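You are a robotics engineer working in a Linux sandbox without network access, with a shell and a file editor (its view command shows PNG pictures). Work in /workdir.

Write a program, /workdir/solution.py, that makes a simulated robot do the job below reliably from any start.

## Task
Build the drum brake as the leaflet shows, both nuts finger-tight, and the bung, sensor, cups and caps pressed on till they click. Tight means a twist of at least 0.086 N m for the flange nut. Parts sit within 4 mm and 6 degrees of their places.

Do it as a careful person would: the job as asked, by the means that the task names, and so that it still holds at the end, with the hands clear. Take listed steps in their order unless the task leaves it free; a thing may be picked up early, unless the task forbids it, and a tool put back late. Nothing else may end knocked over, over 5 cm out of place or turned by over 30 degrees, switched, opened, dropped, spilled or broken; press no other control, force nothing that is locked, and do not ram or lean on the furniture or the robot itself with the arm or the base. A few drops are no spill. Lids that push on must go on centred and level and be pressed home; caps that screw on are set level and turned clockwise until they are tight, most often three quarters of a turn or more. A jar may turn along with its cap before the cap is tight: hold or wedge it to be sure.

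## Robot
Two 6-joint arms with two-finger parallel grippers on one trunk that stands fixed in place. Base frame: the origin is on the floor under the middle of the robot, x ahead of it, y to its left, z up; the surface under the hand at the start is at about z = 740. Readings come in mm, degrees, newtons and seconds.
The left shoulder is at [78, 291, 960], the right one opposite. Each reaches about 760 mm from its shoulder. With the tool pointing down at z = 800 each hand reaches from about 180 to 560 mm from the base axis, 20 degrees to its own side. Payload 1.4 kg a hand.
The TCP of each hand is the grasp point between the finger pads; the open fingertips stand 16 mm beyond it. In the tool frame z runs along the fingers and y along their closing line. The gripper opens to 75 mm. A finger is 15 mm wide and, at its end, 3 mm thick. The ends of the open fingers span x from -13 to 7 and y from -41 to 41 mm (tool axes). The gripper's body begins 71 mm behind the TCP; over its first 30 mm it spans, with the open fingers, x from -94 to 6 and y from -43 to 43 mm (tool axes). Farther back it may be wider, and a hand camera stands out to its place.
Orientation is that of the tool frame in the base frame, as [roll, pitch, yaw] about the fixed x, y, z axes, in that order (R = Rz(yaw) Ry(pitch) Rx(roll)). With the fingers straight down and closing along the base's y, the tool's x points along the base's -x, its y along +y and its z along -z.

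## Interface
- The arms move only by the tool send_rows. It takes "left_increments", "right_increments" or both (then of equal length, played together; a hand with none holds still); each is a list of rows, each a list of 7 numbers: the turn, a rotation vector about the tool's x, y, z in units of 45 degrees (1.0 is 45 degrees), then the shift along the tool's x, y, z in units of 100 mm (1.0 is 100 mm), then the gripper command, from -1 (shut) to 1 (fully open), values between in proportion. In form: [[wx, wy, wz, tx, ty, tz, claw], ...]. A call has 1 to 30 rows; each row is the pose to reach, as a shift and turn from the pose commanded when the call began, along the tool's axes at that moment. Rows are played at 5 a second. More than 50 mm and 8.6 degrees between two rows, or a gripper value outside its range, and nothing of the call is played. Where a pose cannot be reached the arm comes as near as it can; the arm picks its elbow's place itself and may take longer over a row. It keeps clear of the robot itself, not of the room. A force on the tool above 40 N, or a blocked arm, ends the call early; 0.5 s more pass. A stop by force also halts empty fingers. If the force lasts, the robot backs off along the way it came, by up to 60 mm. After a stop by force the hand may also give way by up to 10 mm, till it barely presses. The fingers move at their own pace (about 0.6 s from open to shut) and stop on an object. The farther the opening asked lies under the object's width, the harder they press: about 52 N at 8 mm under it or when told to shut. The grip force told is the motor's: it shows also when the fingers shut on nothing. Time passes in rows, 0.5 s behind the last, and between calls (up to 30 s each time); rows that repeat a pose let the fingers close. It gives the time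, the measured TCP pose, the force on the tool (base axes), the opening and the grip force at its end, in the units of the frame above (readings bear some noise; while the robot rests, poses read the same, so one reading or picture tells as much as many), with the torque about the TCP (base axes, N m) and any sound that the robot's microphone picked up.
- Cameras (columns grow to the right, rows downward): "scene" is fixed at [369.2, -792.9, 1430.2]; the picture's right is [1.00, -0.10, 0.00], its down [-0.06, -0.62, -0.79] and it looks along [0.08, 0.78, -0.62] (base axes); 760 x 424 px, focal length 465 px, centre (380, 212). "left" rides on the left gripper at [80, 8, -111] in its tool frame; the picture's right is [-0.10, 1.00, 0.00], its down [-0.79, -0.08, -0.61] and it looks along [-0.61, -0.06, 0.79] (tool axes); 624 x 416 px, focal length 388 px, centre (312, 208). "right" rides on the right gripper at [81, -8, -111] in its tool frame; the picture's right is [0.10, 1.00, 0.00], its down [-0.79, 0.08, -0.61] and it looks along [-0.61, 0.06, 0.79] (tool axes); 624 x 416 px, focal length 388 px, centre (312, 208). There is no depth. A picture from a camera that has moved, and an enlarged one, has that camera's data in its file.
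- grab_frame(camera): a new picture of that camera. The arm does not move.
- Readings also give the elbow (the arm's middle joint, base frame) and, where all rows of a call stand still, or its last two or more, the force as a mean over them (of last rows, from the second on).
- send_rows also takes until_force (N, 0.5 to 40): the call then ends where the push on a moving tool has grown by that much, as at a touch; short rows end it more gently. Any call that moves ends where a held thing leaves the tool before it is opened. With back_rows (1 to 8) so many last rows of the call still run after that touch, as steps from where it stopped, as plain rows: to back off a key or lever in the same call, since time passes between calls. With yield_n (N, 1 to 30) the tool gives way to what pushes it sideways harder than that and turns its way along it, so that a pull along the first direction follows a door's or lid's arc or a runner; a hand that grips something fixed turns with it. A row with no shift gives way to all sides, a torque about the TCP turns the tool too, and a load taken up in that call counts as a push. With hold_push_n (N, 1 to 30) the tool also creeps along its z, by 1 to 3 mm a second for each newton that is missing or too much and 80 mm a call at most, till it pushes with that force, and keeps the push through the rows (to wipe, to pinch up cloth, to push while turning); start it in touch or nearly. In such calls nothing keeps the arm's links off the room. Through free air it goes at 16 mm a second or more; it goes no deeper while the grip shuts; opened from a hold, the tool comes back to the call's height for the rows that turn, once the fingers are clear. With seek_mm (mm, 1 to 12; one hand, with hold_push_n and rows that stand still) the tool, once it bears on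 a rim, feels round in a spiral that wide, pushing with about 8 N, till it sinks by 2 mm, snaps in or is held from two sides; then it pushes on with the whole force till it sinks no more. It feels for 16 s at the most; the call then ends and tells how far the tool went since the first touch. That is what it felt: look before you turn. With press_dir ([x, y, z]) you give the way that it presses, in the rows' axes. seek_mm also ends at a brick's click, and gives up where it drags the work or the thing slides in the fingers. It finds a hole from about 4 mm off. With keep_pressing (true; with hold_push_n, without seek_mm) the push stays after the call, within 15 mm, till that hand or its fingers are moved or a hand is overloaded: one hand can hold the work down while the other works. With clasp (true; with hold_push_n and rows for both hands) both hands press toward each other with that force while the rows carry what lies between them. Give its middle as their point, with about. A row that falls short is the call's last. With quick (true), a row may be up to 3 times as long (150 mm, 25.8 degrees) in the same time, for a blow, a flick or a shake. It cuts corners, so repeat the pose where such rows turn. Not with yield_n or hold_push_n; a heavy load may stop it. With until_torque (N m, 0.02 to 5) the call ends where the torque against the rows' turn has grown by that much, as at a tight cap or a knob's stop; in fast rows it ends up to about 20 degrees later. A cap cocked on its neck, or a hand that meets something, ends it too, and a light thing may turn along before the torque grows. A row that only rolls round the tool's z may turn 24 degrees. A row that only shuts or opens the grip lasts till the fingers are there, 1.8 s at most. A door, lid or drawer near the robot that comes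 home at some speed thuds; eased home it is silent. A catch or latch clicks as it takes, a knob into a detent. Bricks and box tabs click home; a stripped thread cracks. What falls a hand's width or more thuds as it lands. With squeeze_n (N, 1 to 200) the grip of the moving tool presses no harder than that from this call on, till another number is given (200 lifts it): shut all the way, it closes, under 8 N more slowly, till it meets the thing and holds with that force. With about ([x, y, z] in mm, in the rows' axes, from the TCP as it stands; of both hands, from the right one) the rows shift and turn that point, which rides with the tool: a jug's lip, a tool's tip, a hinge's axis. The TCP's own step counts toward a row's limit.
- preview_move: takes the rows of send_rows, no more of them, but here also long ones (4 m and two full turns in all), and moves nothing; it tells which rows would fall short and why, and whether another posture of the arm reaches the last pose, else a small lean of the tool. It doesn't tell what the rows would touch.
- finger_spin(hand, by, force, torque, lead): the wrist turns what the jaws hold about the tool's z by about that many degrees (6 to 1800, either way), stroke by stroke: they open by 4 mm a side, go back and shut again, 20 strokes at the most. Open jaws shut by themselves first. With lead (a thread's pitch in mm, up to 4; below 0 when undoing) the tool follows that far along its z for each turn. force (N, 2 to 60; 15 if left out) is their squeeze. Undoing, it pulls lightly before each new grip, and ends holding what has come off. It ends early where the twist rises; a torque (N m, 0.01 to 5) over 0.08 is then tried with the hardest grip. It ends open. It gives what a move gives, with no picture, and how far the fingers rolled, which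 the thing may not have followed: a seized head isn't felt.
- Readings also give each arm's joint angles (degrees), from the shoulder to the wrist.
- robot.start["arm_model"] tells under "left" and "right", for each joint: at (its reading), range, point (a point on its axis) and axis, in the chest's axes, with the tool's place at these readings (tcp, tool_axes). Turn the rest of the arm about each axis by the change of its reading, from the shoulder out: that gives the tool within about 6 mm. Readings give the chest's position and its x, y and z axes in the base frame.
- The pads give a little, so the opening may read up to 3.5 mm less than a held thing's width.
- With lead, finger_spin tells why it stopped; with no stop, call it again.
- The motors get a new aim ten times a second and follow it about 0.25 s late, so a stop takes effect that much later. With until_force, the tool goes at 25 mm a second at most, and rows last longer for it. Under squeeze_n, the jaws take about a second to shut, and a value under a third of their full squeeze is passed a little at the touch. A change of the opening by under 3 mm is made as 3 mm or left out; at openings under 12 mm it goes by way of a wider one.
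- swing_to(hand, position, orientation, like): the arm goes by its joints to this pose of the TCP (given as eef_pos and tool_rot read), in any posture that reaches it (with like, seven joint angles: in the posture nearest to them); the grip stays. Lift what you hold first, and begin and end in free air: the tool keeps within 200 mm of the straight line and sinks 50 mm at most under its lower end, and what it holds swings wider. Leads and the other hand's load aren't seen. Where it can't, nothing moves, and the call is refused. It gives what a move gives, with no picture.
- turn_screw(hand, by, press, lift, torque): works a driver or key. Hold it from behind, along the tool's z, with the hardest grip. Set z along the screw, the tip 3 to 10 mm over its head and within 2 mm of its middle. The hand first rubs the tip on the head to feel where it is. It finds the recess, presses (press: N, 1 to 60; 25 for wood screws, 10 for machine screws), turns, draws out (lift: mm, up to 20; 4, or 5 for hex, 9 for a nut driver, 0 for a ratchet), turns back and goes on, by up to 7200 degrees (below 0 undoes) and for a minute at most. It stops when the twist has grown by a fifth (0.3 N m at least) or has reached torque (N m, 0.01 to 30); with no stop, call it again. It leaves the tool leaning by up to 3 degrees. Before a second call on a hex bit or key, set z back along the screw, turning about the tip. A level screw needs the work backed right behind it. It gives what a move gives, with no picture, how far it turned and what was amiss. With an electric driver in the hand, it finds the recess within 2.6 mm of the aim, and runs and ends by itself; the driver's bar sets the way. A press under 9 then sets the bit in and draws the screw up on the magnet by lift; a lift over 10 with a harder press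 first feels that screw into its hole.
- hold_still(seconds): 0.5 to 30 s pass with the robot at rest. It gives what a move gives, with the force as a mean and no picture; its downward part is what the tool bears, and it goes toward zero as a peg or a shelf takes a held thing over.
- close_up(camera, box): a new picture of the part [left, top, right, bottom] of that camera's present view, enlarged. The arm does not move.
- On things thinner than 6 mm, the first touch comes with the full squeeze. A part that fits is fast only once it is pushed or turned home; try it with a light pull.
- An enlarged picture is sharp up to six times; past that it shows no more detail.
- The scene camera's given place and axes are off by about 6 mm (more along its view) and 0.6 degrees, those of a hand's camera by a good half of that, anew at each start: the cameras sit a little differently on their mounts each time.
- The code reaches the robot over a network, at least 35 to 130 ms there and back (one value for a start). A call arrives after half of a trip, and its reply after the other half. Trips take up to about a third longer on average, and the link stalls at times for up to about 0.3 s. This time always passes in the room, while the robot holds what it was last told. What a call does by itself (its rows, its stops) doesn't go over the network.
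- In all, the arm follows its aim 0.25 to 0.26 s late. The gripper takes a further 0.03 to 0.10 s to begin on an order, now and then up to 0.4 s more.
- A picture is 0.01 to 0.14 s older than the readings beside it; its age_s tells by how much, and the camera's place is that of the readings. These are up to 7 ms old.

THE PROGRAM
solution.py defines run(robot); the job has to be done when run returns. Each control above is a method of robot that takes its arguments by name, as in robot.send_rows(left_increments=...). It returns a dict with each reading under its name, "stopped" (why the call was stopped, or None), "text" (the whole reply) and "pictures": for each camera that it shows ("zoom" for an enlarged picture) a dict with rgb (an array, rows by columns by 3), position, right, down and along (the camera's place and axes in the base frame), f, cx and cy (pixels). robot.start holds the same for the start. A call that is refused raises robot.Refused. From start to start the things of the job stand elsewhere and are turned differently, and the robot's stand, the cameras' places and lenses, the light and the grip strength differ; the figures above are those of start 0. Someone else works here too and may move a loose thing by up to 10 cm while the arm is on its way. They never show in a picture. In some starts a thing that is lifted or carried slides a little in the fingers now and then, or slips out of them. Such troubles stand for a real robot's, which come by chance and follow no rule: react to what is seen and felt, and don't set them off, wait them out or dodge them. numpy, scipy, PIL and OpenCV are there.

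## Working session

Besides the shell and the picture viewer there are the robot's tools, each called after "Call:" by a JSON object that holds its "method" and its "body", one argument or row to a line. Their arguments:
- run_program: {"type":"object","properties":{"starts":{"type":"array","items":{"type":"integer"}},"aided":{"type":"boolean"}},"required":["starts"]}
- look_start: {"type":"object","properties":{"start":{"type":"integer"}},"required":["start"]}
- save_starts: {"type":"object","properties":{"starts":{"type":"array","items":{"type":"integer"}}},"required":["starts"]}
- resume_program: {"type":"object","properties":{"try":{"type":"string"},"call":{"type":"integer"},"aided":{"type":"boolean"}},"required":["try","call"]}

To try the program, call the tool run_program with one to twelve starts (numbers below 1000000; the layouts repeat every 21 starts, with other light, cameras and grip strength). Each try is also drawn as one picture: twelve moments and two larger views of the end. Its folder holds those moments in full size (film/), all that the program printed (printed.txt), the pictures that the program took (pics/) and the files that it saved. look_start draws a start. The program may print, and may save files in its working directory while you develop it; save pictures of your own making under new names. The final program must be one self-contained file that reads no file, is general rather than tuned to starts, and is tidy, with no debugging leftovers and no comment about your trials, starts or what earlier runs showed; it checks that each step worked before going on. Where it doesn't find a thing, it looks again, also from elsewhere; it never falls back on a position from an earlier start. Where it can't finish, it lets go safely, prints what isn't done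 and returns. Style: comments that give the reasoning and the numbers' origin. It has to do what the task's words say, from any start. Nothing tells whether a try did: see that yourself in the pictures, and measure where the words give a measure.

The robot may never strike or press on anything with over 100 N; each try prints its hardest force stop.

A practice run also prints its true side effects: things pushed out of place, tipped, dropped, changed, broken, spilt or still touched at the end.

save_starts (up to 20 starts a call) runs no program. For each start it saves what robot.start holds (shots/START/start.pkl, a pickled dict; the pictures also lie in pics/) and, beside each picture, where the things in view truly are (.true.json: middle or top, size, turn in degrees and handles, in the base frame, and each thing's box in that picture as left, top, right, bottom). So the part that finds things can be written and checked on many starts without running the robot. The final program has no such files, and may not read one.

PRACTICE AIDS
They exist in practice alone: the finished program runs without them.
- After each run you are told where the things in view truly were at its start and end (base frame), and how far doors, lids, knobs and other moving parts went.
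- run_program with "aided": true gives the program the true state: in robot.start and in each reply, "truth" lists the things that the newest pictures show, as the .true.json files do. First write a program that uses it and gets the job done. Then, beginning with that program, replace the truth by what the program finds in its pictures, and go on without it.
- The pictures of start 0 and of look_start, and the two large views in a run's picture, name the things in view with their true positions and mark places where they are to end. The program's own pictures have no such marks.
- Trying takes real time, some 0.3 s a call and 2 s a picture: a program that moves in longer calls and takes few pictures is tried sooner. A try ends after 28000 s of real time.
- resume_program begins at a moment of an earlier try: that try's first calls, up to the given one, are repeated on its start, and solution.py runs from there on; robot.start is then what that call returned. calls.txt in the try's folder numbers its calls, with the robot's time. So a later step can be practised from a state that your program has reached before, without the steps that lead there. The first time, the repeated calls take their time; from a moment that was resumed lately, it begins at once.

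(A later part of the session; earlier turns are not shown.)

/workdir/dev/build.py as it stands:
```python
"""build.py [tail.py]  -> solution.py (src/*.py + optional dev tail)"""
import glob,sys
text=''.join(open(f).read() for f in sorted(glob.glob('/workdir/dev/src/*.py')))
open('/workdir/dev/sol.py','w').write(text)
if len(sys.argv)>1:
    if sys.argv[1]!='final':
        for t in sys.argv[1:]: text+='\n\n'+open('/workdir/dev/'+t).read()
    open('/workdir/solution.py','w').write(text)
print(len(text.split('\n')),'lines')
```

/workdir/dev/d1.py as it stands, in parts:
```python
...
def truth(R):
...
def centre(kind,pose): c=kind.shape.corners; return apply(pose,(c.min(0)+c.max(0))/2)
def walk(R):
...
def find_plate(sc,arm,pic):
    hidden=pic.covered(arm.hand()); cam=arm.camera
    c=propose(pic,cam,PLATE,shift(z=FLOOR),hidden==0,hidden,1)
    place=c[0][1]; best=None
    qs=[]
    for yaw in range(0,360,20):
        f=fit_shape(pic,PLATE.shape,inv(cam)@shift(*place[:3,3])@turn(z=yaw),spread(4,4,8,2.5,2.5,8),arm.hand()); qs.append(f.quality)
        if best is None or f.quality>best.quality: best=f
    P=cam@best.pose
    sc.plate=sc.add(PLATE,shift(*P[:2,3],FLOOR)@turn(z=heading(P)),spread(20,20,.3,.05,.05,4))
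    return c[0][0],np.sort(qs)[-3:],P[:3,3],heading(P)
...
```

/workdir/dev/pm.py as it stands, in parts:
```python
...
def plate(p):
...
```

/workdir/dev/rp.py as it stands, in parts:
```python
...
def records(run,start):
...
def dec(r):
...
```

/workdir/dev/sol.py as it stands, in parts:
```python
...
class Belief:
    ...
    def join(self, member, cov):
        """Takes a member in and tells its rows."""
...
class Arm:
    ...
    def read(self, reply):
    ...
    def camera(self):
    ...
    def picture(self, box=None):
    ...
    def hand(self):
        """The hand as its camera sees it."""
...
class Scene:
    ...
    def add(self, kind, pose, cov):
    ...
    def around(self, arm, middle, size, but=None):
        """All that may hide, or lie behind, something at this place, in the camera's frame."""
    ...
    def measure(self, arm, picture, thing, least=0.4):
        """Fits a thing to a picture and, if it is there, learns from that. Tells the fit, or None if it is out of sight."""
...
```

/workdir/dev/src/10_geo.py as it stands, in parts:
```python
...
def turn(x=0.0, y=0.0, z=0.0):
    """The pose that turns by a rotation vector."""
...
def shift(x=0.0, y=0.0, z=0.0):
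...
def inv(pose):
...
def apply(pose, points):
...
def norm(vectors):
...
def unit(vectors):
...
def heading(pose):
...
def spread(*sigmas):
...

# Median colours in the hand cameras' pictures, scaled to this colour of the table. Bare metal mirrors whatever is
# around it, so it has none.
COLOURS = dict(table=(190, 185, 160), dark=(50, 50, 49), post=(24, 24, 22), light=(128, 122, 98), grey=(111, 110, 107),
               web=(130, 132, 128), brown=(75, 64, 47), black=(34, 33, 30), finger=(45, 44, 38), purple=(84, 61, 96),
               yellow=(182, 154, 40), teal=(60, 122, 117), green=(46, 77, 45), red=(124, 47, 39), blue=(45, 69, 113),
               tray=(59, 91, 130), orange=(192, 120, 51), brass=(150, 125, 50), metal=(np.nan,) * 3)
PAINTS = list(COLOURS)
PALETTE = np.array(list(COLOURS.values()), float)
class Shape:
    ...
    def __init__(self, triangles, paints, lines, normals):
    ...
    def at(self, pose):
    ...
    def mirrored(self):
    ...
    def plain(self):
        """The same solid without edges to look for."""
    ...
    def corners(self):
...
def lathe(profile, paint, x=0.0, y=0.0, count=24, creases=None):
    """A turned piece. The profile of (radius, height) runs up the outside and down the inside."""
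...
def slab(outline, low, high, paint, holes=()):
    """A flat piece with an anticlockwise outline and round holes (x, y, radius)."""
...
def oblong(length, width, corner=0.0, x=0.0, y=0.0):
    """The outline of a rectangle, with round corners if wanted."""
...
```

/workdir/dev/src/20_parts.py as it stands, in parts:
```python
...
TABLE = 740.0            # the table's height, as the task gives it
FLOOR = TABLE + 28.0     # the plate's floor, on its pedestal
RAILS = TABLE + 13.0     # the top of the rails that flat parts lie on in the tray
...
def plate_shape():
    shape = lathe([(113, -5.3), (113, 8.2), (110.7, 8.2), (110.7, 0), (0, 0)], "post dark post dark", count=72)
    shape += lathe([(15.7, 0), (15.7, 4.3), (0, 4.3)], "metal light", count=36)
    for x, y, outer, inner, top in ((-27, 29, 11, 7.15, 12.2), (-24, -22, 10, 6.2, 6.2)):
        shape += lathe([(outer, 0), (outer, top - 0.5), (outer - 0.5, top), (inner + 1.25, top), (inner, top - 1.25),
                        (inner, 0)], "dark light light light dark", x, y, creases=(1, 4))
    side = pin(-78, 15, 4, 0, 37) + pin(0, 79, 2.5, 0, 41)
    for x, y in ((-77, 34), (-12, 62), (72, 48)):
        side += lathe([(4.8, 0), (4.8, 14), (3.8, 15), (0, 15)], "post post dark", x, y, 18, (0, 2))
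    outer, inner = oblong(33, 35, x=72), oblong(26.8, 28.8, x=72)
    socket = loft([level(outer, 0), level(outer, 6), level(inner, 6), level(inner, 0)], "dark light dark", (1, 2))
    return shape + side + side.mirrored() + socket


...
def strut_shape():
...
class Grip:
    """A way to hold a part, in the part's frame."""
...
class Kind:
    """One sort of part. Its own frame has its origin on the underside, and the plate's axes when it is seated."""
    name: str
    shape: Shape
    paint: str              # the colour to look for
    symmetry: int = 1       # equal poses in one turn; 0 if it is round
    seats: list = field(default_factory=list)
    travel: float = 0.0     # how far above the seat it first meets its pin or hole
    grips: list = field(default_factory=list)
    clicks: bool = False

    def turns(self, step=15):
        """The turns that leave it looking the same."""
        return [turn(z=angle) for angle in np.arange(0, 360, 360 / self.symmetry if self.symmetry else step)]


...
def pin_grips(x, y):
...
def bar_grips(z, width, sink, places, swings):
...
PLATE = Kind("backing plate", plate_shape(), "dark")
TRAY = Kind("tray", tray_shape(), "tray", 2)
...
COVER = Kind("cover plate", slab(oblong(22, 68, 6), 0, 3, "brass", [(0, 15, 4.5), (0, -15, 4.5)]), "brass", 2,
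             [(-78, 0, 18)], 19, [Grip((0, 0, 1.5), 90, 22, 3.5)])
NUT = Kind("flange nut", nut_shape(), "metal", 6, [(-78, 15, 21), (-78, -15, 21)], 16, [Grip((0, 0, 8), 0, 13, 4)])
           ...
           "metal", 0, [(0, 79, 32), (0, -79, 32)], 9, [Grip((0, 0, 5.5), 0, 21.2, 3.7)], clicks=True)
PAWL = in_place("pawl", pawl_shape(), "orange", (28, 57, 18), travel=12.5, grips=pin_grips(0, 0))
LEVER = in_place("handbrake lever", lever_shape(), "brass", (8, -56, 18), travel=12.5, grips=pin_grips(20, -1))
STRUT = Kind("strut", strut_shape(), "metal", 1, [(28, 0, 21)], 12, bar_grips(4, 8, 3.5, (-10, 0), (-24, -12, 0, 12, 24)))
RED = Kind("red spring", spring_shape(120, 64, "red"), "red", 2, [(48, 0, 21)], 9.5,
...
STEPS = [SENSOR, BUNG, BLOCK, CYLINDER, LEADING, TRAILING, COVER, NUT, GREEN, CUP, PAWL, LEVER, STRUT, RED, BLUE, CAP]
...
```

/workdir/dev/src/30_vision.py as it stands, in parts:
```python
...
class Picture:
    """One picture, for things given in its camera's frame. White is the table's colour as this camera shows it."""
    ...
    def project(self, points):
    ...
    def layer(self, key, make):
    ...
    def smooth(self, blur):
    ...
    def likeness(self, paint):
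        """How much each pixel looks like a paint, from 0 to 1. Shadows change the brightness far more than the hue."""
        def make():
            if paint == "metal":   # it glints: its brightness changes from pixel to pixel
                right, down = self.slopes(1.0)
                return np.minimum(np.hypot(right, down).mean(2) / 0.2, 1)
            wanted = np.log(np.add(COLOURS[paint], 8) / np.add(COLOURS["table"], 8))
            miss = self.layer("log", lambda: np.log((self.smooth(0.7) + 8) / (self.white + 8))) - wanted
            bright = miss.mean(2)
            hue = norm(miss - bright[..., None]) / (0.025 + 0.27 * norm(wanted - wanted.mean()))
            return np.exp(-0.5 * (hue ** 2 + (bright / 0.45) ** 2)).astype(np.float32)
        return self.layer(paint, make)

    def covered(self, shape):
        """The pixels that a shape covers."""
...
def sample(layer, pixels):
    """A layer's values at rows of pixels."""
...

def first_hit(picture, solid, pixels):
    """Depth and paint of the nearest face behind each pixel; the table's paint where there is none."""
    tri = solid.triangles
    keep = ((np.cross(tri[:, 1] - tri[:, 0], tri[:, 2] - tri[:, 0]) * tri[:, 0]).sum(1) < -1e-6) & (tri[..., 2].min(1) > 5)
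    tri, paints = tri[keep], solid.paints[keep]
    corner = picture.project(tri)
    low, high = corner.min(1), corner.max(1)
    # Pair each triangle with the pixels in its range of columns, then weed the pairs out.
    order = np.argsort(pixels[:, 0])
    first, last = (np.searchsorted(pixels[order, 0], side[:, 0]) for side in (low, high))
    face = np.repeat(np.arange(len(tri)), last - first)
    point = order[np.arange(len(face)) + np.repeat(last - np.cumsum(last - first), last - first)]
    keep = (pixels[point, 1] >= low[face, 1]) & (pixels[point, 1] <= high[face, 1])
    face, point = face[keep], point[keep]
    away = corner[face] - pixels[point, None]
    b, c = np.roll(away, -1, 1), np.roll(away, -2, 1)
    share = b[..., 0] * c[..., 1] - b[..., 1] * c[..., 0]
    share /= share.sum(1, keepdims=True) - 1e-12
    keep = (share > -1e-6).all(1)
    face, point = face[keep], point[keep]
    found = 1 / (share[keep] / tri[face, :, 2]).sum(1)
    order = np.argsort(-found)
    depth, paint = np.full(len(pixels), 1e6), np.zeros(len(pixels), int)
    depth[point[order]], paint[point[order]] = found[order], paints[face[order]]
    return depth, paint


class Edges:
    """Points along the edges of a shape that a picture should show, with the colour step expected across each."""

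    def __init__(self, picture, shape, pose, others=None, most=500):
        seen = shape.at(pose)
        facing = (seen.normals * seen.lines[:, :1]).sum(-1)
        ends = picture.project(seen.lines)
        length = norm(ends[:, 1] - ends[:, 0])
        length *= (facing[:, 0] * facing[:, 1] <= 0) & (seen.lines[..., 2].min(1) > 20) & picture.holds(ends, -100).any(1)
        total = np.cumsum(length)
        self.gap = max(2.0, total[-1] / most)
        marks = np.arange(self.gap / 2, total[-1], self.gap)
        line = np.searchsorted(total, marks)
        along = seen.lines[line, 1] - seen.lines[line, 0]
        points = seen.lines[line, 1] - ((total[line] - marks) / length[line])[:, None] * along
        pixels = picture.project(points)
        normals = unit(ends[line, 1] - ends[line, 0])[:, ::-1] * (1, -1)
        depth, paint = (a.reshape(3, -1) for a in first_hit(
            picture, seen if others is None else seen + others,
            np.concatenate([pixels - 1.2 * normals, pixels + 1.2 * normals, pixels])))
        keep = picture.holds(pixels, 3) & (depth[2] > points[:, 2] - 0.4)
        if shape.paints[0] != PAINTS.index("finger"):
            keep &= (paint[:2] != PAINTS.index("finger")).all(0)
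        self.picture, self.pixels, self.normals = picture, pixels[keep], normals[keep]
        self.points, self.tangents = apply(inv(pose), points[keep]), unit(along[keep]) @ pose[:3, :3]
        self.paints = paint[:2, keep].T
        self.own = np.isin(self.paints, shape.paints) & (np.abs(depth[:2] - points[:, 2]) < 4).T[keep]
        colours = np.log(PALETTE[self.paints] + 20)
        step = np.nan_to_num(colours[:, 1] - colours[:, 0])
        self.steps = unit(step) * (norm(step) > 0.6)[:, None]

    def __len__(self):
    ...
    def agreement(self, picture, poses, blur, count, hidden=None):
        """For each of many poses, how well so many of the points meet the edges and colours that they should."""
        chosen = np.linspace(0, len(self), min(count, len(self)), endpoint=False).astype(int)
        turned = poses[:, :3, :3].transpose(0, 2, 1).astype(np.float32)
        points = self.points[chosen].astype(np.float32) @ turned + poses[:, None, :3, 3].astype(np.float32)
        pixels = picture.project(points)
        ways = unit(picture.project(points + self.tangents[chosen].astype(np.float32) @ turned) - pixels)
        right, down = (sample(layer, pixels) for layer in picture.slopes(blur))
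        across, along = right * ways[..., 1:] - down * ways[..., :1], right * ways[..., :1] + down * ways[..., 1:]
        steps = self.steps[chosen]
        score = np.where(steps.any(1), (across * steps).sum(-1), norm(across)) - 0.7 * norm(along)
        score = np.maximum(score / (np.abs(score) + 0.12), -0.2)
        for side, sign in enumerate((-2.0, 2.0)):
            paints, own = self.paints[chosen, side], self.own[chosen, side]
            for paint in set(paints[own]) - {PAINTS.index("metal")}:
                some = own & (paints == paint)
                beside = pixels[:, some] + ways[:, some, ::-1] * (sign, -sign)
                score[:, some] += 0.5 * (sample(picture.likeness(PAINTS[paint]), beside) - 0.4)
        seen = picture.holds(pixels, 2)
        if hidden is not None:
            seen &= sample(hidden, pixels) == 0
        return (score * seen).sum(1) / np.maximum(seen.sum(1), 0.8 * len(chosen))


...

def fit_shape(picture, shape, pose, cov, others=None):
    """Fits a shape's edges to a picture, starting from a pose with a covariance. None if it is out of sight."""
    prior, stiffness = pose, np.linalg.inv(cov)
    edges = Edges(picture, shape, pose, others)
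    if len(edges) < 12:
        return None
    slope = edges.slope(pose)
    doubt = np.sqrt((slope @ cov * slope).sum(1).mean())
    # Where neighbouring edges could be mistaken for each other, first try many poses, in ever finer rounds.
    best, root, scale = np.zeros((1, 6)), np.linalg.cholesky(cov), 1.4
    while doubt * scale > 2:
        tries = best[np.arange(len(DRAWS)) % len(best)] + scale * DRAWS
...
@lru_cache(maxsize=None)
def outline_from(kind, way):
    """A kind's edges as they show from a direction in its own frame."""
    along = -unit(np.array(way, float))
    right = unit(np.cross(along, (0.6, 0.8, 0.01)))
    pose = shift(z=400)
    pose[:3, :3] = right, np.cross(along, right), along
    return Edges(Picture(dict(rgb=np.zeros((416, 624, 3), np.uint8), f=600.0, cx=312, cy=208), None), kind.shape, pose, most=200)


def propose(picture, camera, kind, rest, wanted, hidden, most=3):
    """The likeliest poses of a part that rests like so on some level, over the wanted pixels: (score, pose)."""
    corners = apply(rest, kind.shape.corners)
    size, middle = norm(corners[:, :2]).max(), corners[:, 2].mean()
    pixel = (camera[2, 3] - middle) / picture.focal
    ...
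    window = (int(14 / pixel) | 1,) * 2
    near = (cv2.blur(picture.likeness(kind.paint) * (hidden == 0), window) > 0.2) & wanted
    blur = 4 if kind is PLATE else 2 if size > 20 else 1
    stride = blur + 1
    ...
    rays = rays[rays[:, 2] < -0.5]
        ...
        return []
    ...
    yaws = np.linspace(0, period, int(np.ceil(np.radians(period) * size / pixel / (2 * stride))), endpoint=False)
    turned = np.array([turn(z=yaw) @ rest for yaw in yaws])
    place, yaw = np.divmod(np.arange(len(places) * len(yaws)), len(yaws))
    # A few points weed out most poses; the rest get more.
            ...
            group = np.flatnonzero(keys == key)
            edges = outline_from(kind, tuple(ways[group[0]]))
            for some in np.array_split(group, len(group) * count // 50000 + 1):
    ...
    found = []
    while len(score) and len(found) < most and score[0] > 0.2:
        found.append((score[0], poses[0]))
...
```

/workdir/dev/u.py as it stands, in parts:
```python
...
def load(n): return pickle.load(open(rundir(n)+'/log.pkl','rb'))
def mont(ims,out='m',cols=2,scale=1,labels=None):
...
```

View /workdir/v/a.png

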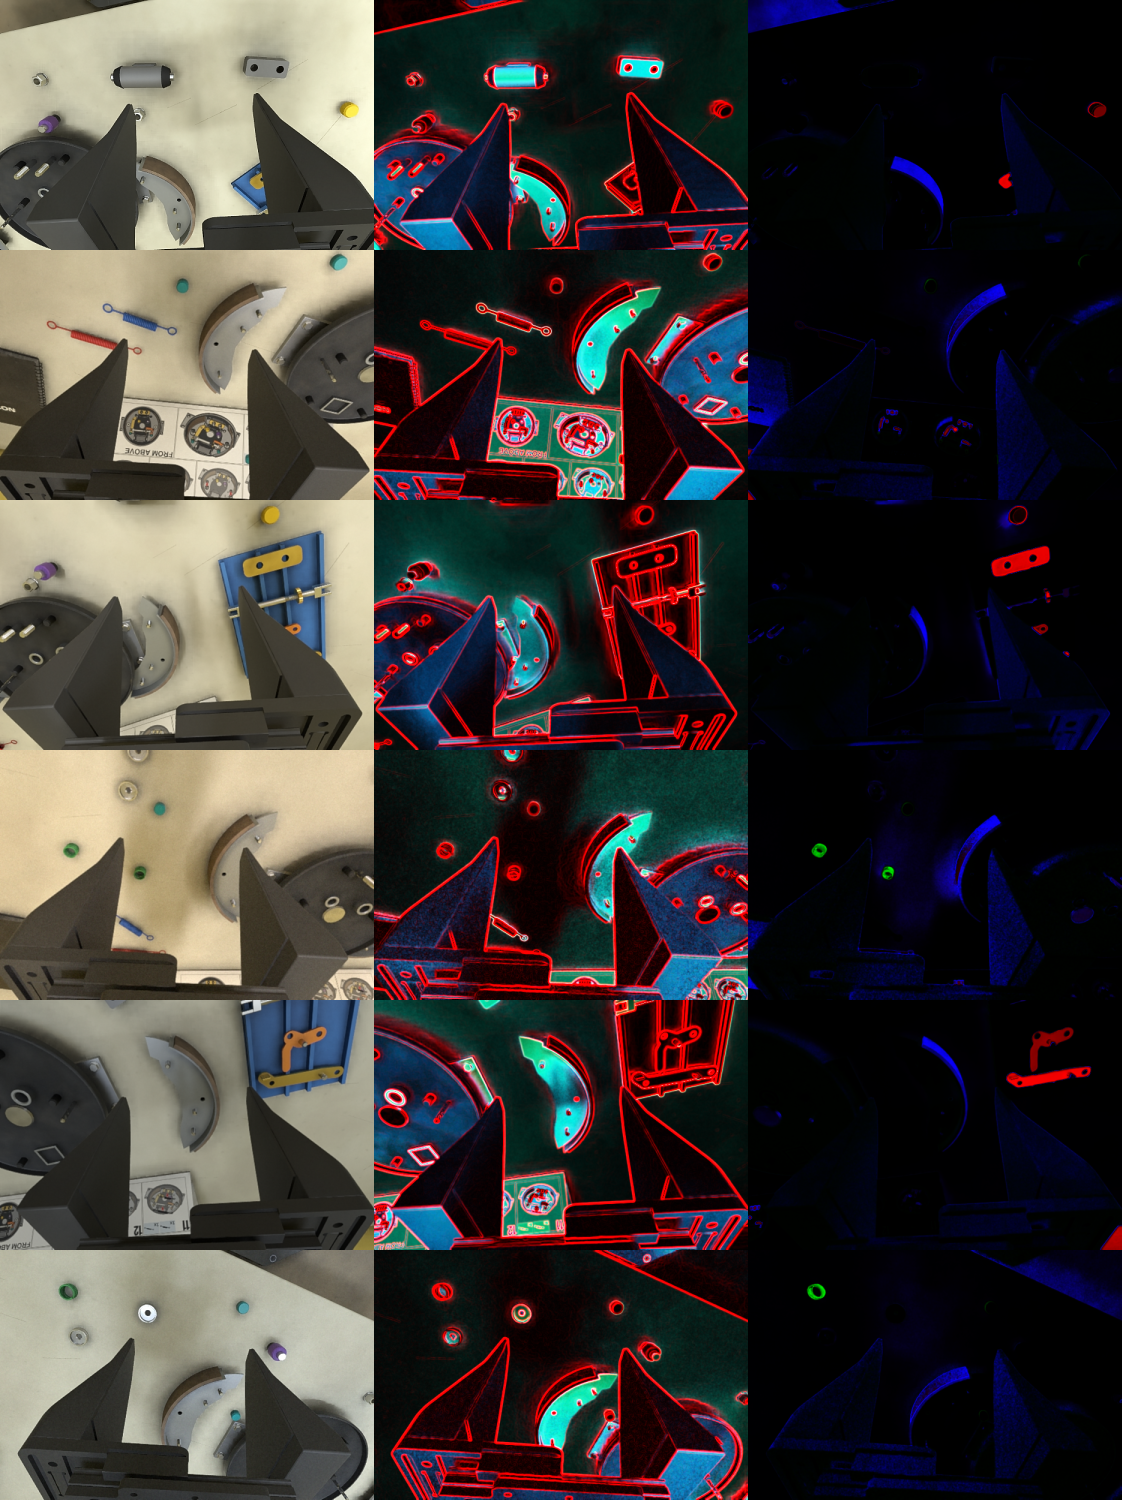

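```bash
cd /workdir/dev; cat > d7.py <<'E'
# pedestal shape check + candidates over all recordings
from d1 import *
def search(sc,arm,pic,kinds):
    cam=arm.camera; out=[]
    hidden=cv2.dilate(pic.covered(arm.hand()),np.ones((5,5),np.uint8))
    free=(hidden|pic.covered(PLATE.shape.at(inv(cam)@sc.plate.pose)))==0
    for kind in kinds:
        t0=time.time()
        rest=shift(z=RAILS if kind in(COVER,PAWL,LEVER,STRUT) else TABLE)
        for score,place in propose(pic,cam,kind,rest,free,hidden,len(kind.seats)+1+(kind.paint=='metal')):
            c=centre(kind,place); others=sc.around(arm,c,norm(kind.shape.corners).max())
            f=fit_shape(pic,kind.shape,inv(cam)@place,spread(1,1,1.5,.7,.7,1.5),others)
            if f is None: continue
            e=Edges(pic,kind.shape,f.pose,others); full=Edges(pic,kind.shape,f.pose,None,100)
            if len(e)<12: continue
            a=e.agreement(pic,f.pose[None],1.,200)[0]
            out.append(dict(kind=kind.name,score=score,q=f.quality,a=a,n=f.length,vis=f.length/(len(full)*full.gap),c=centre(kind,cam@f.pose),pose=cam@f.pose,yaw=heading(cam@f.pose),px=pic.project(f.pose[:3,3]),dist=norm(f.pose[:3,3]),cam=cam[:3,3]))
        tm[kind.name]=tm.get(kind.name,0)+time.time()-t0
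    return out
if __name__=='__main__':
  for s in map(int,sys.argv[1:]):
    R=records(11,s); T=truth(R); C=[]; tm={}; i=0
    for sc,arm,n,pic in walk(R):
        if n!='grab_frame': continue
        if sc.plate is None: find_plate(sc,arm,pic)
        sc.measure(arm,pic,sc.plate); i+=1
        if (i-1)%10 not in(0,3,4,5,6,7): continue
        c=search(sc,arm,pic,STEPS+[TRAY])
        for x in c:
            x['i']=i-1; d=[np.linalg.norm(x['c'][:2]-t[1][:2]) for t in T if t[0].name==x['kind']]; x['d']=min(d) if d else -1
        C+=c
    pickle.dump((C,[(t[0].name,)+t[1:] for t in T],sc.plate.pose),open('/tmp/d7_%d.pkl'%s,'wb')); print(s,len(T),{k[:8]:round(v,1) for k,v in tm.items()},sum(tm.values()))
E
python3 - <<'E'
p='/workdir/dev/src/20_parts.py'; s=open(p).read()
s=s.replace('''    return shape + side + side.mirrored() + socket
''','''    pedestal = slab(oblong(84, 254), -28, -22, "grey") + sum(
        lathe([(7, -22), (7, -16), (0, -16)], "metal", x, y, 6) for x in (-31, 31) for y in (-115, 115))
    return shape + side + side.mirrored() + socket + pedestal.plain()
''')
open(p,'w').write(s)
p='/workdir/dev/src/30_vision.py'; s=open(p).read()
s=s.replace('''window) > 0.2) & wanted''','''window) > (0.4 if size > 20 and kind.paint in ("web", "grey") else 0.2)) & wanted''')
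open(p,'w').write(s)
E
python3 build.py; (OMP_NUM_THREADS=1 timeout 560 python3 d7.py 9 0 > /tmp/o1 2>&1 &  OMP_NUM_THREADS=1 timeout 560 python3 d7.py 3 6 >/tmp/o2 2>&1; wait); cat /tmp/o1 /tmp/o2
```

```text
986 lines
9 16 {'sensor': 0.8, 'bung': 0.4, 'anchor b': 2.0, 'wheel cy': 2.8, 'leading ': 12.4, 'trailing': 12.1, 'cover pl': 0.7, 'flange n': 2.4, 'hold-dow': 0.3, 'spring c': 1.3, 'pawl': 0.9, 'handbrak': 1.1, 'strut': 19.4, 'red spri': 0.5, 'blue spr': 1.9, 'pivot ca': 0.6, 'tray': 3.4} 62.90871810913086
0 17 {'sensor': 0.6, 'bung': 0.3, 'anchor b': 2.2, 'wheel cy': 2.9, 'leading ': 12.7, 'trailing': 12.3, 'cover pl': 0.5, 'flange n': 2.5, 'hold-dow': 0.3, 'spring c': 1.3, 'pawl': 0.7, 'handbrak': 0.9, 'strut': 20.4, 'red spri': 0.5, 'blue spr': 1.6, 'pivot ca': 0.5, 'tray': 2.9} 63.19420766830444
3 17 {'sensor': 0.5, 'bung': 0.5, 'anchor b': 2.1, 'wheel cy': 2.8, 'leading ': 11.6, 'trailing': 11.1, 'cover pl': 0.7, 'flange n': 2.3, 'hold-dow': 0.3, 'spring c': 1.5, 'pawl': 1.0, 'handbrak': 0.9, 'strut': 18.2, 'red spri': 0.4, 'blue spr': 2.0, 'pivot ca': 0.5, 'tray': 3.7} 60.18594479560852
6 18 {'sensor': 0.6, 'bung': 0.3, 'anchor b': 1.6, 'wheel cy': 2.2, 'leading ': 11.1, 'trailing': 10.8, 'cover pl': 0.7, 'flange n': 2.4, 'hold-dow': 0.3, 'spring c': 1.3, 'pawl': 0.9, 'handbrak': 0.9, 'strut': 18.7, 'red spri': 0.3, 'blue spr': 2.2, 'pivot ca': 0.7, 'tray': 3.6} 58.535948038101196
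```

```bash
cd /workdir/dev; (OMP_NUM_THREADS=1 timeout 560 python3 d7.py 1 2 4 10 > /tmp/o1 2>&1 &  OMP_NUM_THREADS=1 timeout 560 python3 d7.py 5 7 8 >/tmp/o2 2>&1; wait); cat /tmp/o1 /tmp/o2 | cut -c1-8
cat > d8.py <<'E'
from d1 import *
K={k.name:k for k in STEPS+[TRAY]}
for s in range(11):
    C,T,P=pickle.load(open('/tmp/d7_%d.pkl'%s,'rb'))
    C.sort(key=lambda x:-x['a'])
    for x in C: x['votes']=[y for y in C if y['kind']==x['kind'] and norm(y['c'][:2]-x['c'][:2])<14]
    chosen=[]; line=''
    for x in C:
        k=K[x['kind']]
        if any(y is z for y in x['votes'] for z in chosen): continue
        clash=[y for y in chosen if TRAY.name not in (y['kind'],x['kind']) and norm(y['c'][:2]-x['c'][:2])<17]
        if clash: continue
        n=sum(y['kind']==x['kind'] for y in chosen)
        if n<max(len(k.seats),1): chosen.append(x); x['ok']=1
        elif 'next' not in [y.get('tag') for y in C if y['kind']==x['kind']]: x['tag']='next'
    for k in K:
        line+=' | '+k[:5]+' '+' '.join('%d/%d%s'%(100*x['a'],len(x['votes']),'' if 0<=x['d']<25 else '?' if x['d']<0 else '!') for x in chosen if x['kind']==k)+''.join(' (%d/%d%s)'%(100*x['a'],len(x['votes']),'T' if 0<=x['d']<25 else '') for x in C if x['kind']==k and x.get('tag'))
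    print(s,line)
E
python3 d8.py
```

```text
1 16 {'s
2 16 {'s
4 17 {'s
10 19 {'
5 20 {'s
7 17 {'s
8 16 {'s
0  | senso 65/7? | bung 93/3? (48/2) | ancho 83/2 (55/1) | wheel 70/3 (37/1) | leadi 78/7 (58/3T) | trail 75/5 (61/1) | cover 64/2! (46/1) | flang 63/4 56/2! (55/2) | hold- 84/6 80/3 (38/2T) | sprin 62/1 61/1! (60/1) | pawl 49/1 (21/1) | handb 51/2! (40/1T) | strut 59/2 (41/2) | red s 66/3 (24/2T) | blue  70/4 (40/1) | pivot 83/6 77/2 (62/3) | tray 57/2?
1  | senso 74/4? | bung 90/2? (31/1) | ancho 87/3 (52/1) | wheel 74/3 (46/1) | leadi 86/10 (60/3) | trail 73/5 (61/2) | cover 60/1! (42/3T) | flang 56/3 54/1! (53/1) | hold- 86/4 84/8 | sprin 59/3 56/1! (53/1) | pawl 55/1 (25/1T) | handb 48/1! (40/1T) | strut 56/2 (42/1) | red s 67/3 | blue  62/3 (42/1) | pivot 88/3 85/3! (51/2) | tray 55/2?
2  | senso 64/7? | bung 89/2? (54/1) | ancho 79/2 (49/1) | wheel 73/2 (39/2) | leadi 78/5 (58/4) | trail 76/5 (52/1) | cover 38/2 (35/1) | flang 68/5! 63/1! (61/1T) | hold- 82/3 76/1 (68/2T) | sprin 71/2 59/3! (58/1T) | pawl 48/1 (14/1) | handb 40/1 (29/1) | strut 56/1! (52/1T) | red s 74/2 (25/2) | blue  73/4 (38/3T) | pivot 89/6 87/2! (76/2) | tray 54/1? (18/1)
3  | senso 67/7? | bung 83/4? (33/1) | ancho 84/1 (48/1) | wheel 68/2 (42/1) | leadi 60/5 (46/3T) | trail 58/5 (52/1) | cover 36/3 (27/1T) | flang 52/2 51/1! (49/1) | hold- 84/5 69/2 | sprin 66/2! 64/1! (63/1) | pawl 35/2 (28/1) | handb 39/3 (16/1) | strut 70/1! (50/1) | red s 62/3 (38/2T) | blue  58/4 (38/1) | pivot 80/3 77/1 (64/2) | tray 61/2? (51/1)
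4  | senso 74/5? (71/4) | bung 86/2? (50/2) | ancho 80/3 (52/1) | wheel 72/4 (39/2) | leadi 72/7 (54/3) | trail 72/7 (48/1T) | cover 39/2! (26/1T) | flang 67/3 61/1! (58/1) | hold- 78/1 77/3 (68/1) | sprin 64/1! 63/2 (63/1) | pawl 48/3 (28/1) | handb 40/2 (21/1) | strut 57/1 (46/1) | red s 67/3 (16/1) | blue  55/3 (42/1) | pivot 84/2 77/1 (72/1T) | tray 61/2? (42/1)
5  | senso 71/6 | bung 85/1 (57/4) | ancho 56/1! (50/1) | wheel 68/3 (32/2) | leadi 67/5 (54/5) | trail 75/9 (46/3T) | cover 51/1! (44/1) | flang 63/3 57/4 (54/1) | hold- 81/2 76/6 | sprin 71/2 64/2! (58/3T) | pawl 52/2 (21/1T) | handb 40/2 (28/1) | strut 55/1 (50/3) | red s 62/4 (26/2) | blue  64/1 (46/2) | pivot 87/6 75/4 (68/1) | tray 58/2? (50/1)
6  | senso 75/8? | bung 81/2? (26/2) | ancho 87/3 (53/1) | wheel 74/2 (35/1) | leadi 64/4 (47/3) | trail 73/5 (50/3) | cover 27/2! (26/3) | flang 67/4 60/1! (55/1) | hold- 80/1 79/4 | sprin 70/1! 67/1 (67/1) | pawl 46/2 (30/2) | handb 43/3 (19/1) | strut 54/1 (51/1) | red s 68/1 (14/1T) | blue  60/4 (45/2) | pivot 83/8 79/3 (24/1) | tray 60/2? (48/1)
7  | senso 78/6? | bung 89/2? (53/1) | ancho 87/2 (51/1) | wheel 74/3 (37/1) | leadi 78/5 (62/4) | trail 76/9 (57/4) | cover 58/2! (53/1) | flang 71/4! 67/6 (61/1) | hold- 81/4 76/3 (69/1) | sprin 66/1 66/4! (61/1T) | pawl 49/3 (20/1) | handb 55/1! (42/1) | strut 52/1! (51/2T) | red s 78/4 (59/1) | blue  69/2 (39/1) | pivot 86/2 84/6 (70/2) | tray 59/3? (47/1)
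8  | senso 75/10? | bung 87/1? (59/3) | ancho 85/1 (48/1) | wheel 69/4 (34/2) | leadi 72/5 (55/5) | trail 73/6 (50/2) | cover 58/1! (49/1) | flang 66/2! 60/3 (52/1) | hold- 84/6 78/5 | sprin 69/2! 65/3 (65/2T) | pawl 54/4 (24/1) | handb 36/2 (34/1) | strut 48/1! (47/2) | red s 69/3 (36/3) | blue  83/4 (40/1) | pivot 90/5 83/3! (68/2) | tray 62/2? (56/1)
9  | senso 77/10? | bung 90/4? (54/3) | ancho 80/1 (50/1) | wheel 73/4 (32/1) | leadi 78/8 (60/1) | trail 70/7 (44/1) | cover 53/1! (47/1) | flang 71/3! 55/2! (51/3T) | hold- 85/4 80/3 | sprin 64/3 59/2! (57/2) | pawl 51/2 (24/1) | handb 48/2 (36/2T) | strut 57/2 (53/1) | red s 76/2 (33/2) | blue  68/4 (44/2) | pivot 89/5 86/6! (67/3) | tray 53/2? (33/1)
10  | senso 28/4 | bung 90/1 (43/4) | ancho 68/1! (47/1) | wheel 70/4 (40/1) | leadi 68/3 (53/4) | trail 63/1! (61/3T) | cover 37/1 (32/1) | flang 62/5 61/2! (54/3T) | hold- 82/4 | sprin 61/1! 59/2 (58/1) | pawl 44/1 (20/1T) | handb 47/2 (22/1) | strut 60/2 (57/1) | red s 78/2 (23/1) | blue  79/3 (42/1) | pivot 86/5! 83/4 (23/1) | tray 64/1? (38/1)
```

```bash
cd /workdir/dev; cat > d9.py <<'E'
from d1 import *
K={k.name:k for k in STEPS+[TRAY]}
kinds=sys.argv[1].split(','); ims=[]; lab=[]; N=int(sys.argv[2])
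for s in map(int,sys.argv[3:]):
    C,T,P=pickle.load(open('/tmp/d7_%d.pkl'%s,'rb'))
    pics=[list(dec(r)['pictures'].values())[0]['rgb'] for n,k,r in records(11,s) if n=='grab_frame']
    C.sort(key=lambda x:-x['a'])
    for kn in kinds:
        got=[]
        for x in C:
            if x['kind'].startswith(kn) and all(norm(x['c'][:2]-y['c'][:2])>14 for y in got): got.append(x)
        for j in range(N):
            if j>=len(got): ims.append(np.zeros((110,110,3),np.uint8)); lab.append(''); continue
            x=got[j]; r=int(norm(K[x['kind']].shape.corners).max()*388/x['dist']+10)
            im=cv2.getRectSubPix(pics[x['i']],(2*r,2*r),tuple(map(float,x['px']))); ims.append(cv2.resize(im,(110,110),interpolation=cv2.INTER_CUBIC)); lab.append('%d %d%s'%(100*x['a'],100*x['q'],' T' if 0<=x['d']<25 else ''))
u.mont(ims,'a',N*len(kinds),1,lab)
E
python3 d9.py flange,spring 6 0 1 2 3 4 6 7 8 9 10
```

```text
(no output)
```

View /workdir/v/a.png

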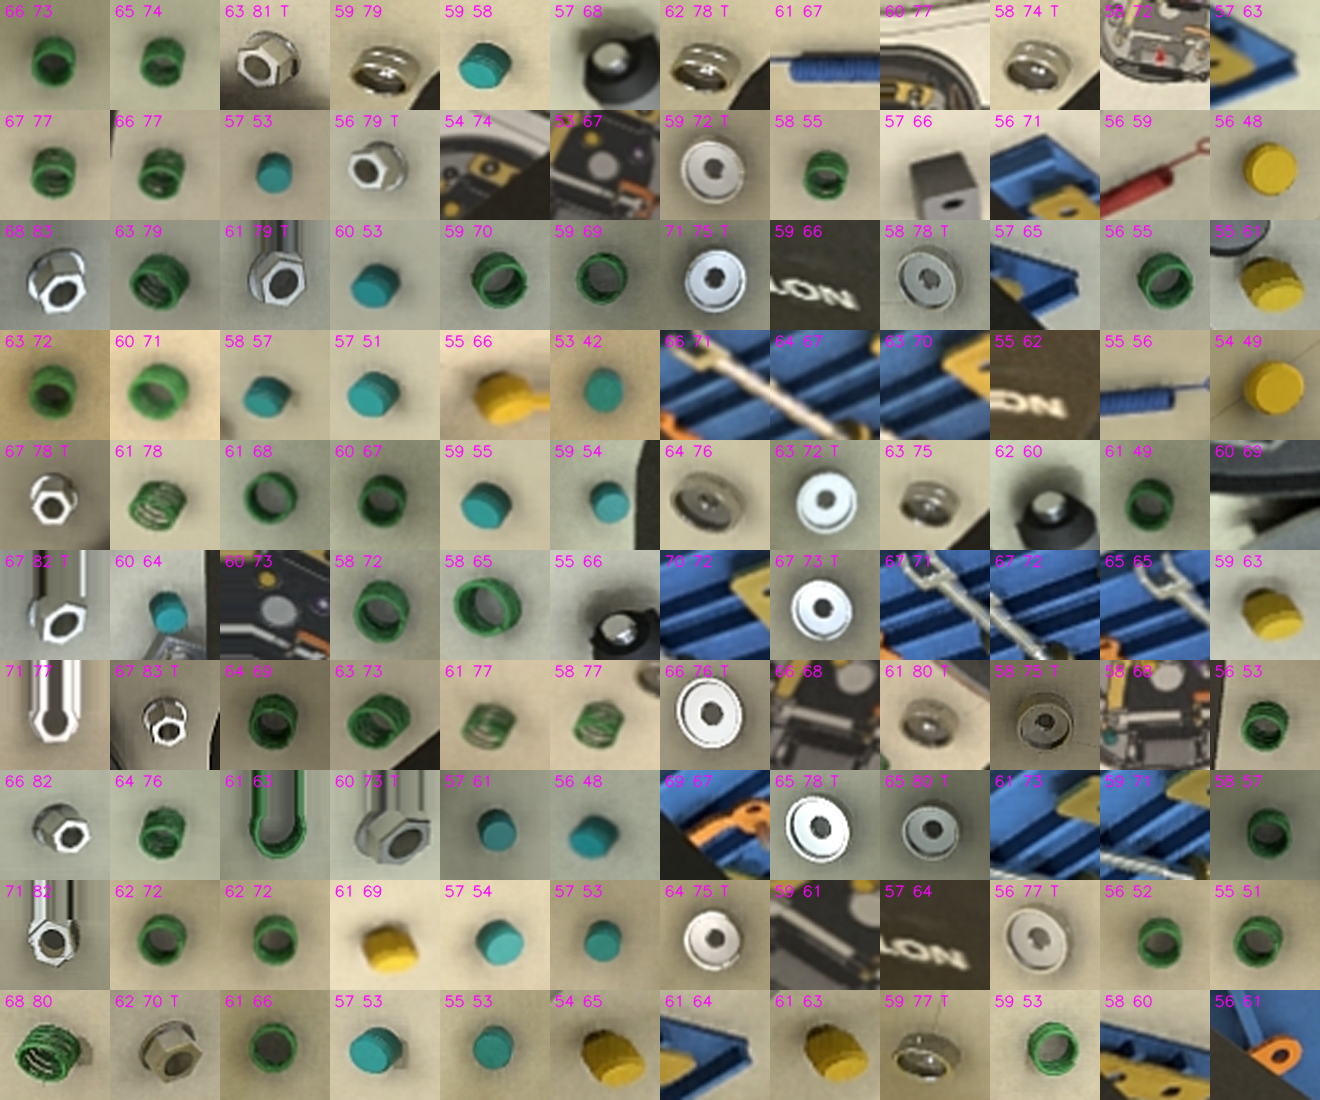

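```bash
cd /workdir/dev; python3 - <<'E'
p='src/30_vision.py'; s=open(p).read()
a=s.index('        def make():\n            if paint == "metal"'); b=s.index('        return self.layer(paint, make)')
s=s[:a]+'''        def make():
            wanted = np.log(np.add(COLOURS[paint], 8) / np.add(COLOURS["table"], 8))
            miss = self.layer("log", lambda: np.log((self.smooth(0.7) + 8) / (self.white + 8))) - wanted
            bright = miss.mean(2)
            hue = norm(miss - bright[..., None]) / TOLERANCES.get(paint, 0.025 + 0.27 * norm(wanted - wanted.mean()))
            return np.exp(-0.5 * (hue ** 2 + (bright / (2 if paint == "metal" else 0.45)) ** 2)).astype(np.float32)
'''+s[b:]
s=s.replace('''def first_hit(picture, solid, pixels):
    """Depth and paint of the nearest face behind each pixel; the table's paint where there is none."""''','''def first_hit(picture, solid, pixels, ground):
    """Depth and paint of the nearest face behind each pixel; the ground's paint where there is none."""''')
s=s.replace("np.full(len(pixels), 1e6), np.zeros(len(pixels), int)","np.full(len(pixels), 1e6), np.full(len(pixels), PAINTS.index(ground))")
s=s.replace("def __init__(self, picture, shape, pose, others=None, most=500):","def __init__(self, picture, shape, pose, others=None, most=500, ground=\"table\"):")
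s=s.replace("pixels + 1.2 * normals, pixels])))","pixels + 1.2 * normals, pixels]), ground))")
s=s.replace('''        self.own = np.isin(self.paints, shape.paints) & (np.abs(depth[:2] - points[:, 2]) < 4).T[keep]
        colours = np.log(PALETTE[self.paints] + 20)
        step = np.nan_to_num(colours[:, 1] - colours[:, 0])
        self.steps = unit(step) * (norm(step) > 0.6)[:, None]
''','''        # The colours that tell are its own and the ground's.
        own = np.isin(self.paints, shape.paints) & (np.abs(depth[:2] - points[:, 2]) < 4).T[keep]
        self.telling = own | (self.paints == PAINTS.index(ground))
        colours = np.log(PALETTE[self.paints] + 20)
        step = colours[:, 1] - colours[:, 0]
        self.steps = unit(step) * ((norm(step) > 0.6) & (self.paints != PAINTS.index("metal")).all(1))[:, None]
''')
s=s.replace('''            paints, own = self.paints[chosen, side], self.own[chosen, side]
            for paint in set(paints[own]) - {PAINTS.index("metal")}:
                some = own & (paints == paint)
''','''            paints, telling = self.paints[chosen, side], self.telling[chosen, side]
            for paint in set(paints[telling]):
                some = telling & (paints == paint)
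''')
s=s.replace("score[:, some] += 0.5 * (sample(picture.likeness(PAINTS[paint]), beside) - 0.4)","score[:, some] += 0.5 * (sample(picture.likeness(PAINTS[paint]), beside) - 0.5)")
s=s.replace("def outline_from(kind, way):","def outline_from(kind, way, ground):")
s=s.replace('''    return Edges(Picture(dict(rgb=np.zeros((416, 624, 3), np.uint8), f=600.0, cx=312, cy=208), None), kind.shape, pose, most=200)
''','''    blank = Picture(dict(rgb=np.zeros((416, 624, 3), np.uint8), f=600.0, cx=312, cy=208), None)
    return Edges(blank, kind.shape, pose, None, 200, ground)
''')
a=s.index('def propose('); b=s.index('    blur = 4 if kind is PLATE')
s=s[:a]+'''def propose(picture, camera, kind, rest, ground, wanted, hidden, most):
    """The likeliest poses of a part that rests like so on some level, over the wanted pixels: (score, pose)."""
    size, spot = norm(kind.shape.corners[:, :2]).max(), kind.spot or (0, 0, kind.shape.corners[:, 2].mean())
    middle = apply(rest, spot)[2]
    pixel = (camera[2, 3] - middle) / picture.focal
    # Only where its colour shows, in steps that shift its edges by no more than the blur's width.
    colour = picture.likeness(kind.paint) * (1 - picture.likeness("table")) * (hidden == 0)
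    near = (cv2.blur(colour, (int(14 / pixel) | 1,) * 2) > (0.35 if kind.paint in ("web", "grey") else 0.12)) & wanted
'''+s[b:]
s=s.replace('''    turned = np.array([turn(z=yaw) @ rest for yaw in yaws])
''','''    turned = np.array([turn(z=yaw) @ shift(*-apply(rest, spot)[:2]) @ rest for yaw in yaws])
''')
s=s.replace("outline_from(kind, tuple(ways[group[0]]))","outline_from(kind, tuple(ways[group[0]]), ground)")
s=s.replace("score[0] > 0.2:","score[0] > 0.15:")
open(p,'w').write(s)
p='src/10_geo.py'; s=open(p).read()
s=s.replace('''Bare metal mirrors whatever is
# around it, so it has none.''','''Bare metal mirrors whatever is
# around it, so it may be of any brightness.''').replace('metal=(np.nan,) * 3)','metal=(150, 148, 135))\nTOLERANCES = dict(table=0.045, metal=0.11)   # of the hue, where it doesn\'t go with the colour\'s strength')
open(p,'w').write(s)
p='src/20_parts.py'; s=open(p).read()
s=s.replace('''    clicks: bool = False

''','''    clicks: bool = False
    spot: tuple = ()        # where that colour is, if not in the middle
    in_tray: bool = False

''')
s=s.replace('''Grip((0, 0, 1.5), 90, 22, 3.5)])''','''Grip((0, 0, 1.5), 90, 22, 3.5)], in_tray=True)''')
s=s.replace('''grips=pin_grips(0, 0))''','''grips=pin_grips(0, 0), in_tray=True)''').replace('''grips=pin_grips(20, -1))''','''grips=pin_grips(20, -1), in_tray=True)''')
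s=s.replace('''STRUT = Kind("strut", strut_shape(), "metal", 1, [(28, 0, 21)], 12, bar_grips(4, 8, 3.5, (-10, 0), (-24, -12, 0, 12, 24)))''','''STRUT = Kind("strut", strut_shape(), "brass", 1, [(28, 0, 21)], 12, bar_grips(4, 8, 3.5, (-10, 0), (-24, -12, 0, 12, 24)),
             spot=(0, 26, 6), in_tray=True)''')
open(p,'w').write(s)
p='d1.py'; s=open(p).read()
s=s.replace("shift(z=FLOOR),hidden==0","shift(z=FLOOR),'table',hidden==0"); open(p,'w').write(s)
p='d7.py'; s=open(p).read()
s=s.replace("rest=shift(z=RAILS if kind in(COVER,PAWL,LEVER,STRUT) else TABLE)","rest=shift(z=RAILS if kind.in_tray else TABLE); ground='tray' if kind.in_tray else 'table'")
s=s.replace("kind,rest,free","kind,rest,ground,free").replace("e=Edges(pic,kind.shape,f.pose,others);","e=Edges(pic,kind.shape,f.pose,others,500,ground);").replace("1.5),others)","1.5),others,ground)")
open(p,'w').write(s)
p='src/30_vision.py'; s=open(p).read()
s=s.replace("def fit_shape(picture, shape, pose, cov, others=None):","def fit_shape(picture, shape, pose, cov, others=None, ground=\"table\"):").replace("edges = Edges(picture, shape, pose, others)","edges = Edges(picture, shape, pose, others, ground=ground)")
open(p,'w').write(s)
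E
python3 build.py; (OMP_NUM_THREADS=1 timeout 560 python3 d7.py 1 2 4 10 0 9 > /tmp/o1 2>&1 &  OMP_NUM_THREADS=1 timeout 560 python3 d7.py 5 7 8 3 6 >/tmp/o2 2>&1; wait); tail -n 2 /tmp/o1; python3 d8.py
```

```text
990 lines
0 17 {'sensor': 0.5, 'bung': 0.3, 'anchor b': 1.9, 'wheel cy': 2.4, 'leading ': 9.4, 'trailing': 9.2, 'cover pl': 0.8, 'flange n': 3.4, 'hold-dow': 0.3, 'spring c': 1.6, 'pawl': 0.9, 'handbrak': 1.1, 'strut': 1.5, 'red spri': 0.5, 'blue spr': 1.9, 'pivot ca': 0.5, 'tray': 2.9} 39.155038595199585
9 16 {'sensor': 0.6, 'bung': 0.4, 'anchor b': 1.7, 'wheel cy': 2.5, 'leading ': 9.5, 'trailing': 9.3, 'cover pl': 0.8, 'flange n': 3.3, 'hold-dow': 0.3, 'spring c': 1.6, 'pawl': 1.0, 'handbrak': 1.3, 'strut': 1.7, 'red spri': 0.6, 'blue spr': 2.0, 'pivot ca': 0.6, 'tray': 3.3} 40.42747950553894
0  | senso 60/5? | bung 90/3? (37/2) | ancho 83/3 (40/1) | wheel 72/3 (29/2) | leadi 75/8 (50/2) | trail 71/5 (55/1) | cover 88/5 (44/2) | flang 91/6! 88/5 (71/1) | hold- 84/1 83/6 (62/3T) | sprin 82/3 81/3 (79/2) | pawl 69/1 (13/2) | handb 47/1 (33/2) | strut 55/1 (30/1) | red s 66/3 (23/2) | blue  69/3 (58/1T) | pivot 83/8 82/2 (40/2) | tray 51/2? (5/1)
1  | senso 77/4? | bung 85/3? (38/3) | ancho 87/3 (38/1) | wheel 74/3 (32/1) | leadi 78/10 (54/3) | trail 70/5 (56/2T) | cover 79/3 (25/3T) | flang 84/5 82/3! (74/1) | hold- 89/8 88/4 | sprin 83/2 77/1! (77/1) | pawl 70/1 (11/1T) | handb 67/1 (53/1) | strut 21/1! (19/1) | red s 74/3 (29/1) | blue  62/3 (38/2) | pivot 86/4 79/3! (27/1) | tray 63/2?
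2  | senso 66/4? | bung 88/2? (43/1) | ancho 84/2 (36/1) | wheel 73/2 (54/2) | leadi 73/4 (47/5) | trail 71/5 (48/2T) | cover 76/2 (34/2T) | flang 95/8! 91/4 (78/1) | hold- 77/2 76/3 (73/2T) | sprin 88/2 84/2 (79/1) | pawl 69/1 | handb 52/1 (19/1) | strut 20/1! (18/1) | red s 75/2 (26/2) | blue  69/4 (30/2) | pivot 89/6 85/2! (80/3) | tray 32/1? (14/1)
3  | senso 60/4? | bung 67/3? | ancho 78/1 (45/1) | wheel 64/2 (41/1) | leadi 48/3! (44/2) | trail 43/2 (34/3) | cover 86/4 (26/2) | flang 77/3 75/2! (67/4) | hold- 68/5 68/2 | sprin 78/1! 73/3! (70/1) | pawl 67/2 (6/1T) | handb 70/3 (5/1) | strut 58/2 (25/1) | red s 58/3 (49/2T) | blue  60/4 (25/2) | pivot 76/2 70/3 (41/1) | tray 50/2? (41/1)
4  | senso 88/3? (71/4) | bung 80/1? (32/2) | ancho 80/3 (48/1) | wheel 76/4 (34/2) | leadi 69/5 (49/3) | trail 69/6 (42/1T) | cover 58/3 (20/1) | flang 92/5! 88/1! (82/7T) | hold- 76/2! 74/2 (72/1T) | sprin 85/1! 85/1! (83/2T) | pawl 70/2 (12/1) | handb 56/2 (28/1) | strut 59/1 (23/1) | red s 68/3 (29/1) | blue  56/3 (46/2T) | pivot 84/3 82/2 (78/2T) | tray 57/1? (44/1)
5  | senso 74/7 | bung 74/1 (43/4) | ancho 43/1! (37/1) | wheel 71/3 (29/1) | leadi 68/5 (42/1) | trail 71/8 (42/2) | cover 65/4 (37/1) | flang 99/3 93/9 (72/2) | hold- 82/2 80/6 | sprin 82/1! 81/2 (75/4T) | pawl 70/3 (18/1) | handb 58/2 (13/2T) | strut 54/1 (18/1) | red s 68/3 (37/3) | blue  62/1 (34/1) | pivot 87/6 81/4 (46/1) | tray 54/2? (42/1)
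6  | senso 80/8? | bung 79/2? | ancho 90/3 (46/1) | wheel 82/2 (27/1) | leadi 61/3 (36/3) | trail 69/6 (47/4) | cover 56/2 (25/2) | flang 102/10 88/2 (81/1) | hold- 78/1 73/5 | sprin 89/3 87/1 (72/3) | pawl 71/2 (25/1) | handb 70/3 (22/2) | strut 59/2 (31/2) | red s 74/2 (27/1) | blue  63/4 (30/1) | pivot 82/3 79/9 | tray 53/2? (39/1)
7  | senso 81/5? | bung 84/2? (35/1) | ancho 89/1 (36/1) | wheel 76/4 (25/1) | leadi 76/5 (54/5) | trail 75/7 (51/2) | cover 58/3 (45/2) | flang 95/6! 92/7 (77/1) | hold- 82/5 78/2! (75/3T) | sprin 84/1 80/1 (75/3T) | pawl 73/3 (32/1) | handb 56/4 (30/1T) | strut 55/1 (19/1) | red s 76/5 (67/1) | blue  72/2 (21/1) | pivot 85/4 85/6 (73/2) | tray 51/3? (39/1)
8  | senso 76/9? | bung 78/1? (45/3) | ancho 89/1 (38/2) | wheel 74/4 (25/1) | leadi 72/5 (50/5) | trail 71/6 (43/3) | cover 61/3 (44/1) | flang 103/7! 94/6 (68/1) | hold- 87/5 73/5 | sprin 91/3 84/3 (74/2) | pawl 70/4 (27/1) | handb 56/3 (16/2T) | strut 56/2 (29/1) | red s 73/3 (46/3) | blue  86/4 (33/1) | pivot 90/5 83/4! (45/2) | tray 55/2? (49/1)
9  | senso 75/8? | bung 90/6? (47/3) | ancho 81/1 (42/2) | wheel 78/5 (43/1) | leadi 77/8 (59/1) | trail 67/7 (39/4T) | cover 87/2 (18/1) | flang 88/4! 82/3 (72/1) | hold- 90/4 86/3 | sprin 90/3 81/4 (78/1) | pawl 79/2 (18/2) | handb 58/2 (30/1T) | strut 58/1 (32/2) | red s 78/2 (30/3) | blue  67/4 (35/2) | pivot 89/6! 87/6 (43/3) | tray 53/1? (43/1)
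10  | senso 31/4 (16/2T) | bung 87/1 (64/2) | ancho 50/1! (45/1) | wheel 70/5 (34/1) | leadi 63/2 (54/1) | trail 54/3 (51/1) | cover 86/2 (69/1) | flang 81/2 77/5 (77/1) | hold- 83/2 63/3 | sprin 77/2! 71/2! (69/2) | pawl 72/1 (18/1) | handb 68/1 (24/1) | strut 52/1 (30/1) | red s 69/2 (19/1) | blue  74/3 (29/1) | pivot 82/2! 80/2! (78/4T) | tray 58/2?
```

```bash
cd /workdir/dev; python3 d9.py flange,spring 6 0 1 2 3 4 5 7 9 10; cp ../v/a.png ../v/b.png; python3 d9.py anchor,leading,trailing,strut,tray,sensor 2 1 2 3 5 10
```

```text
(no output)
```

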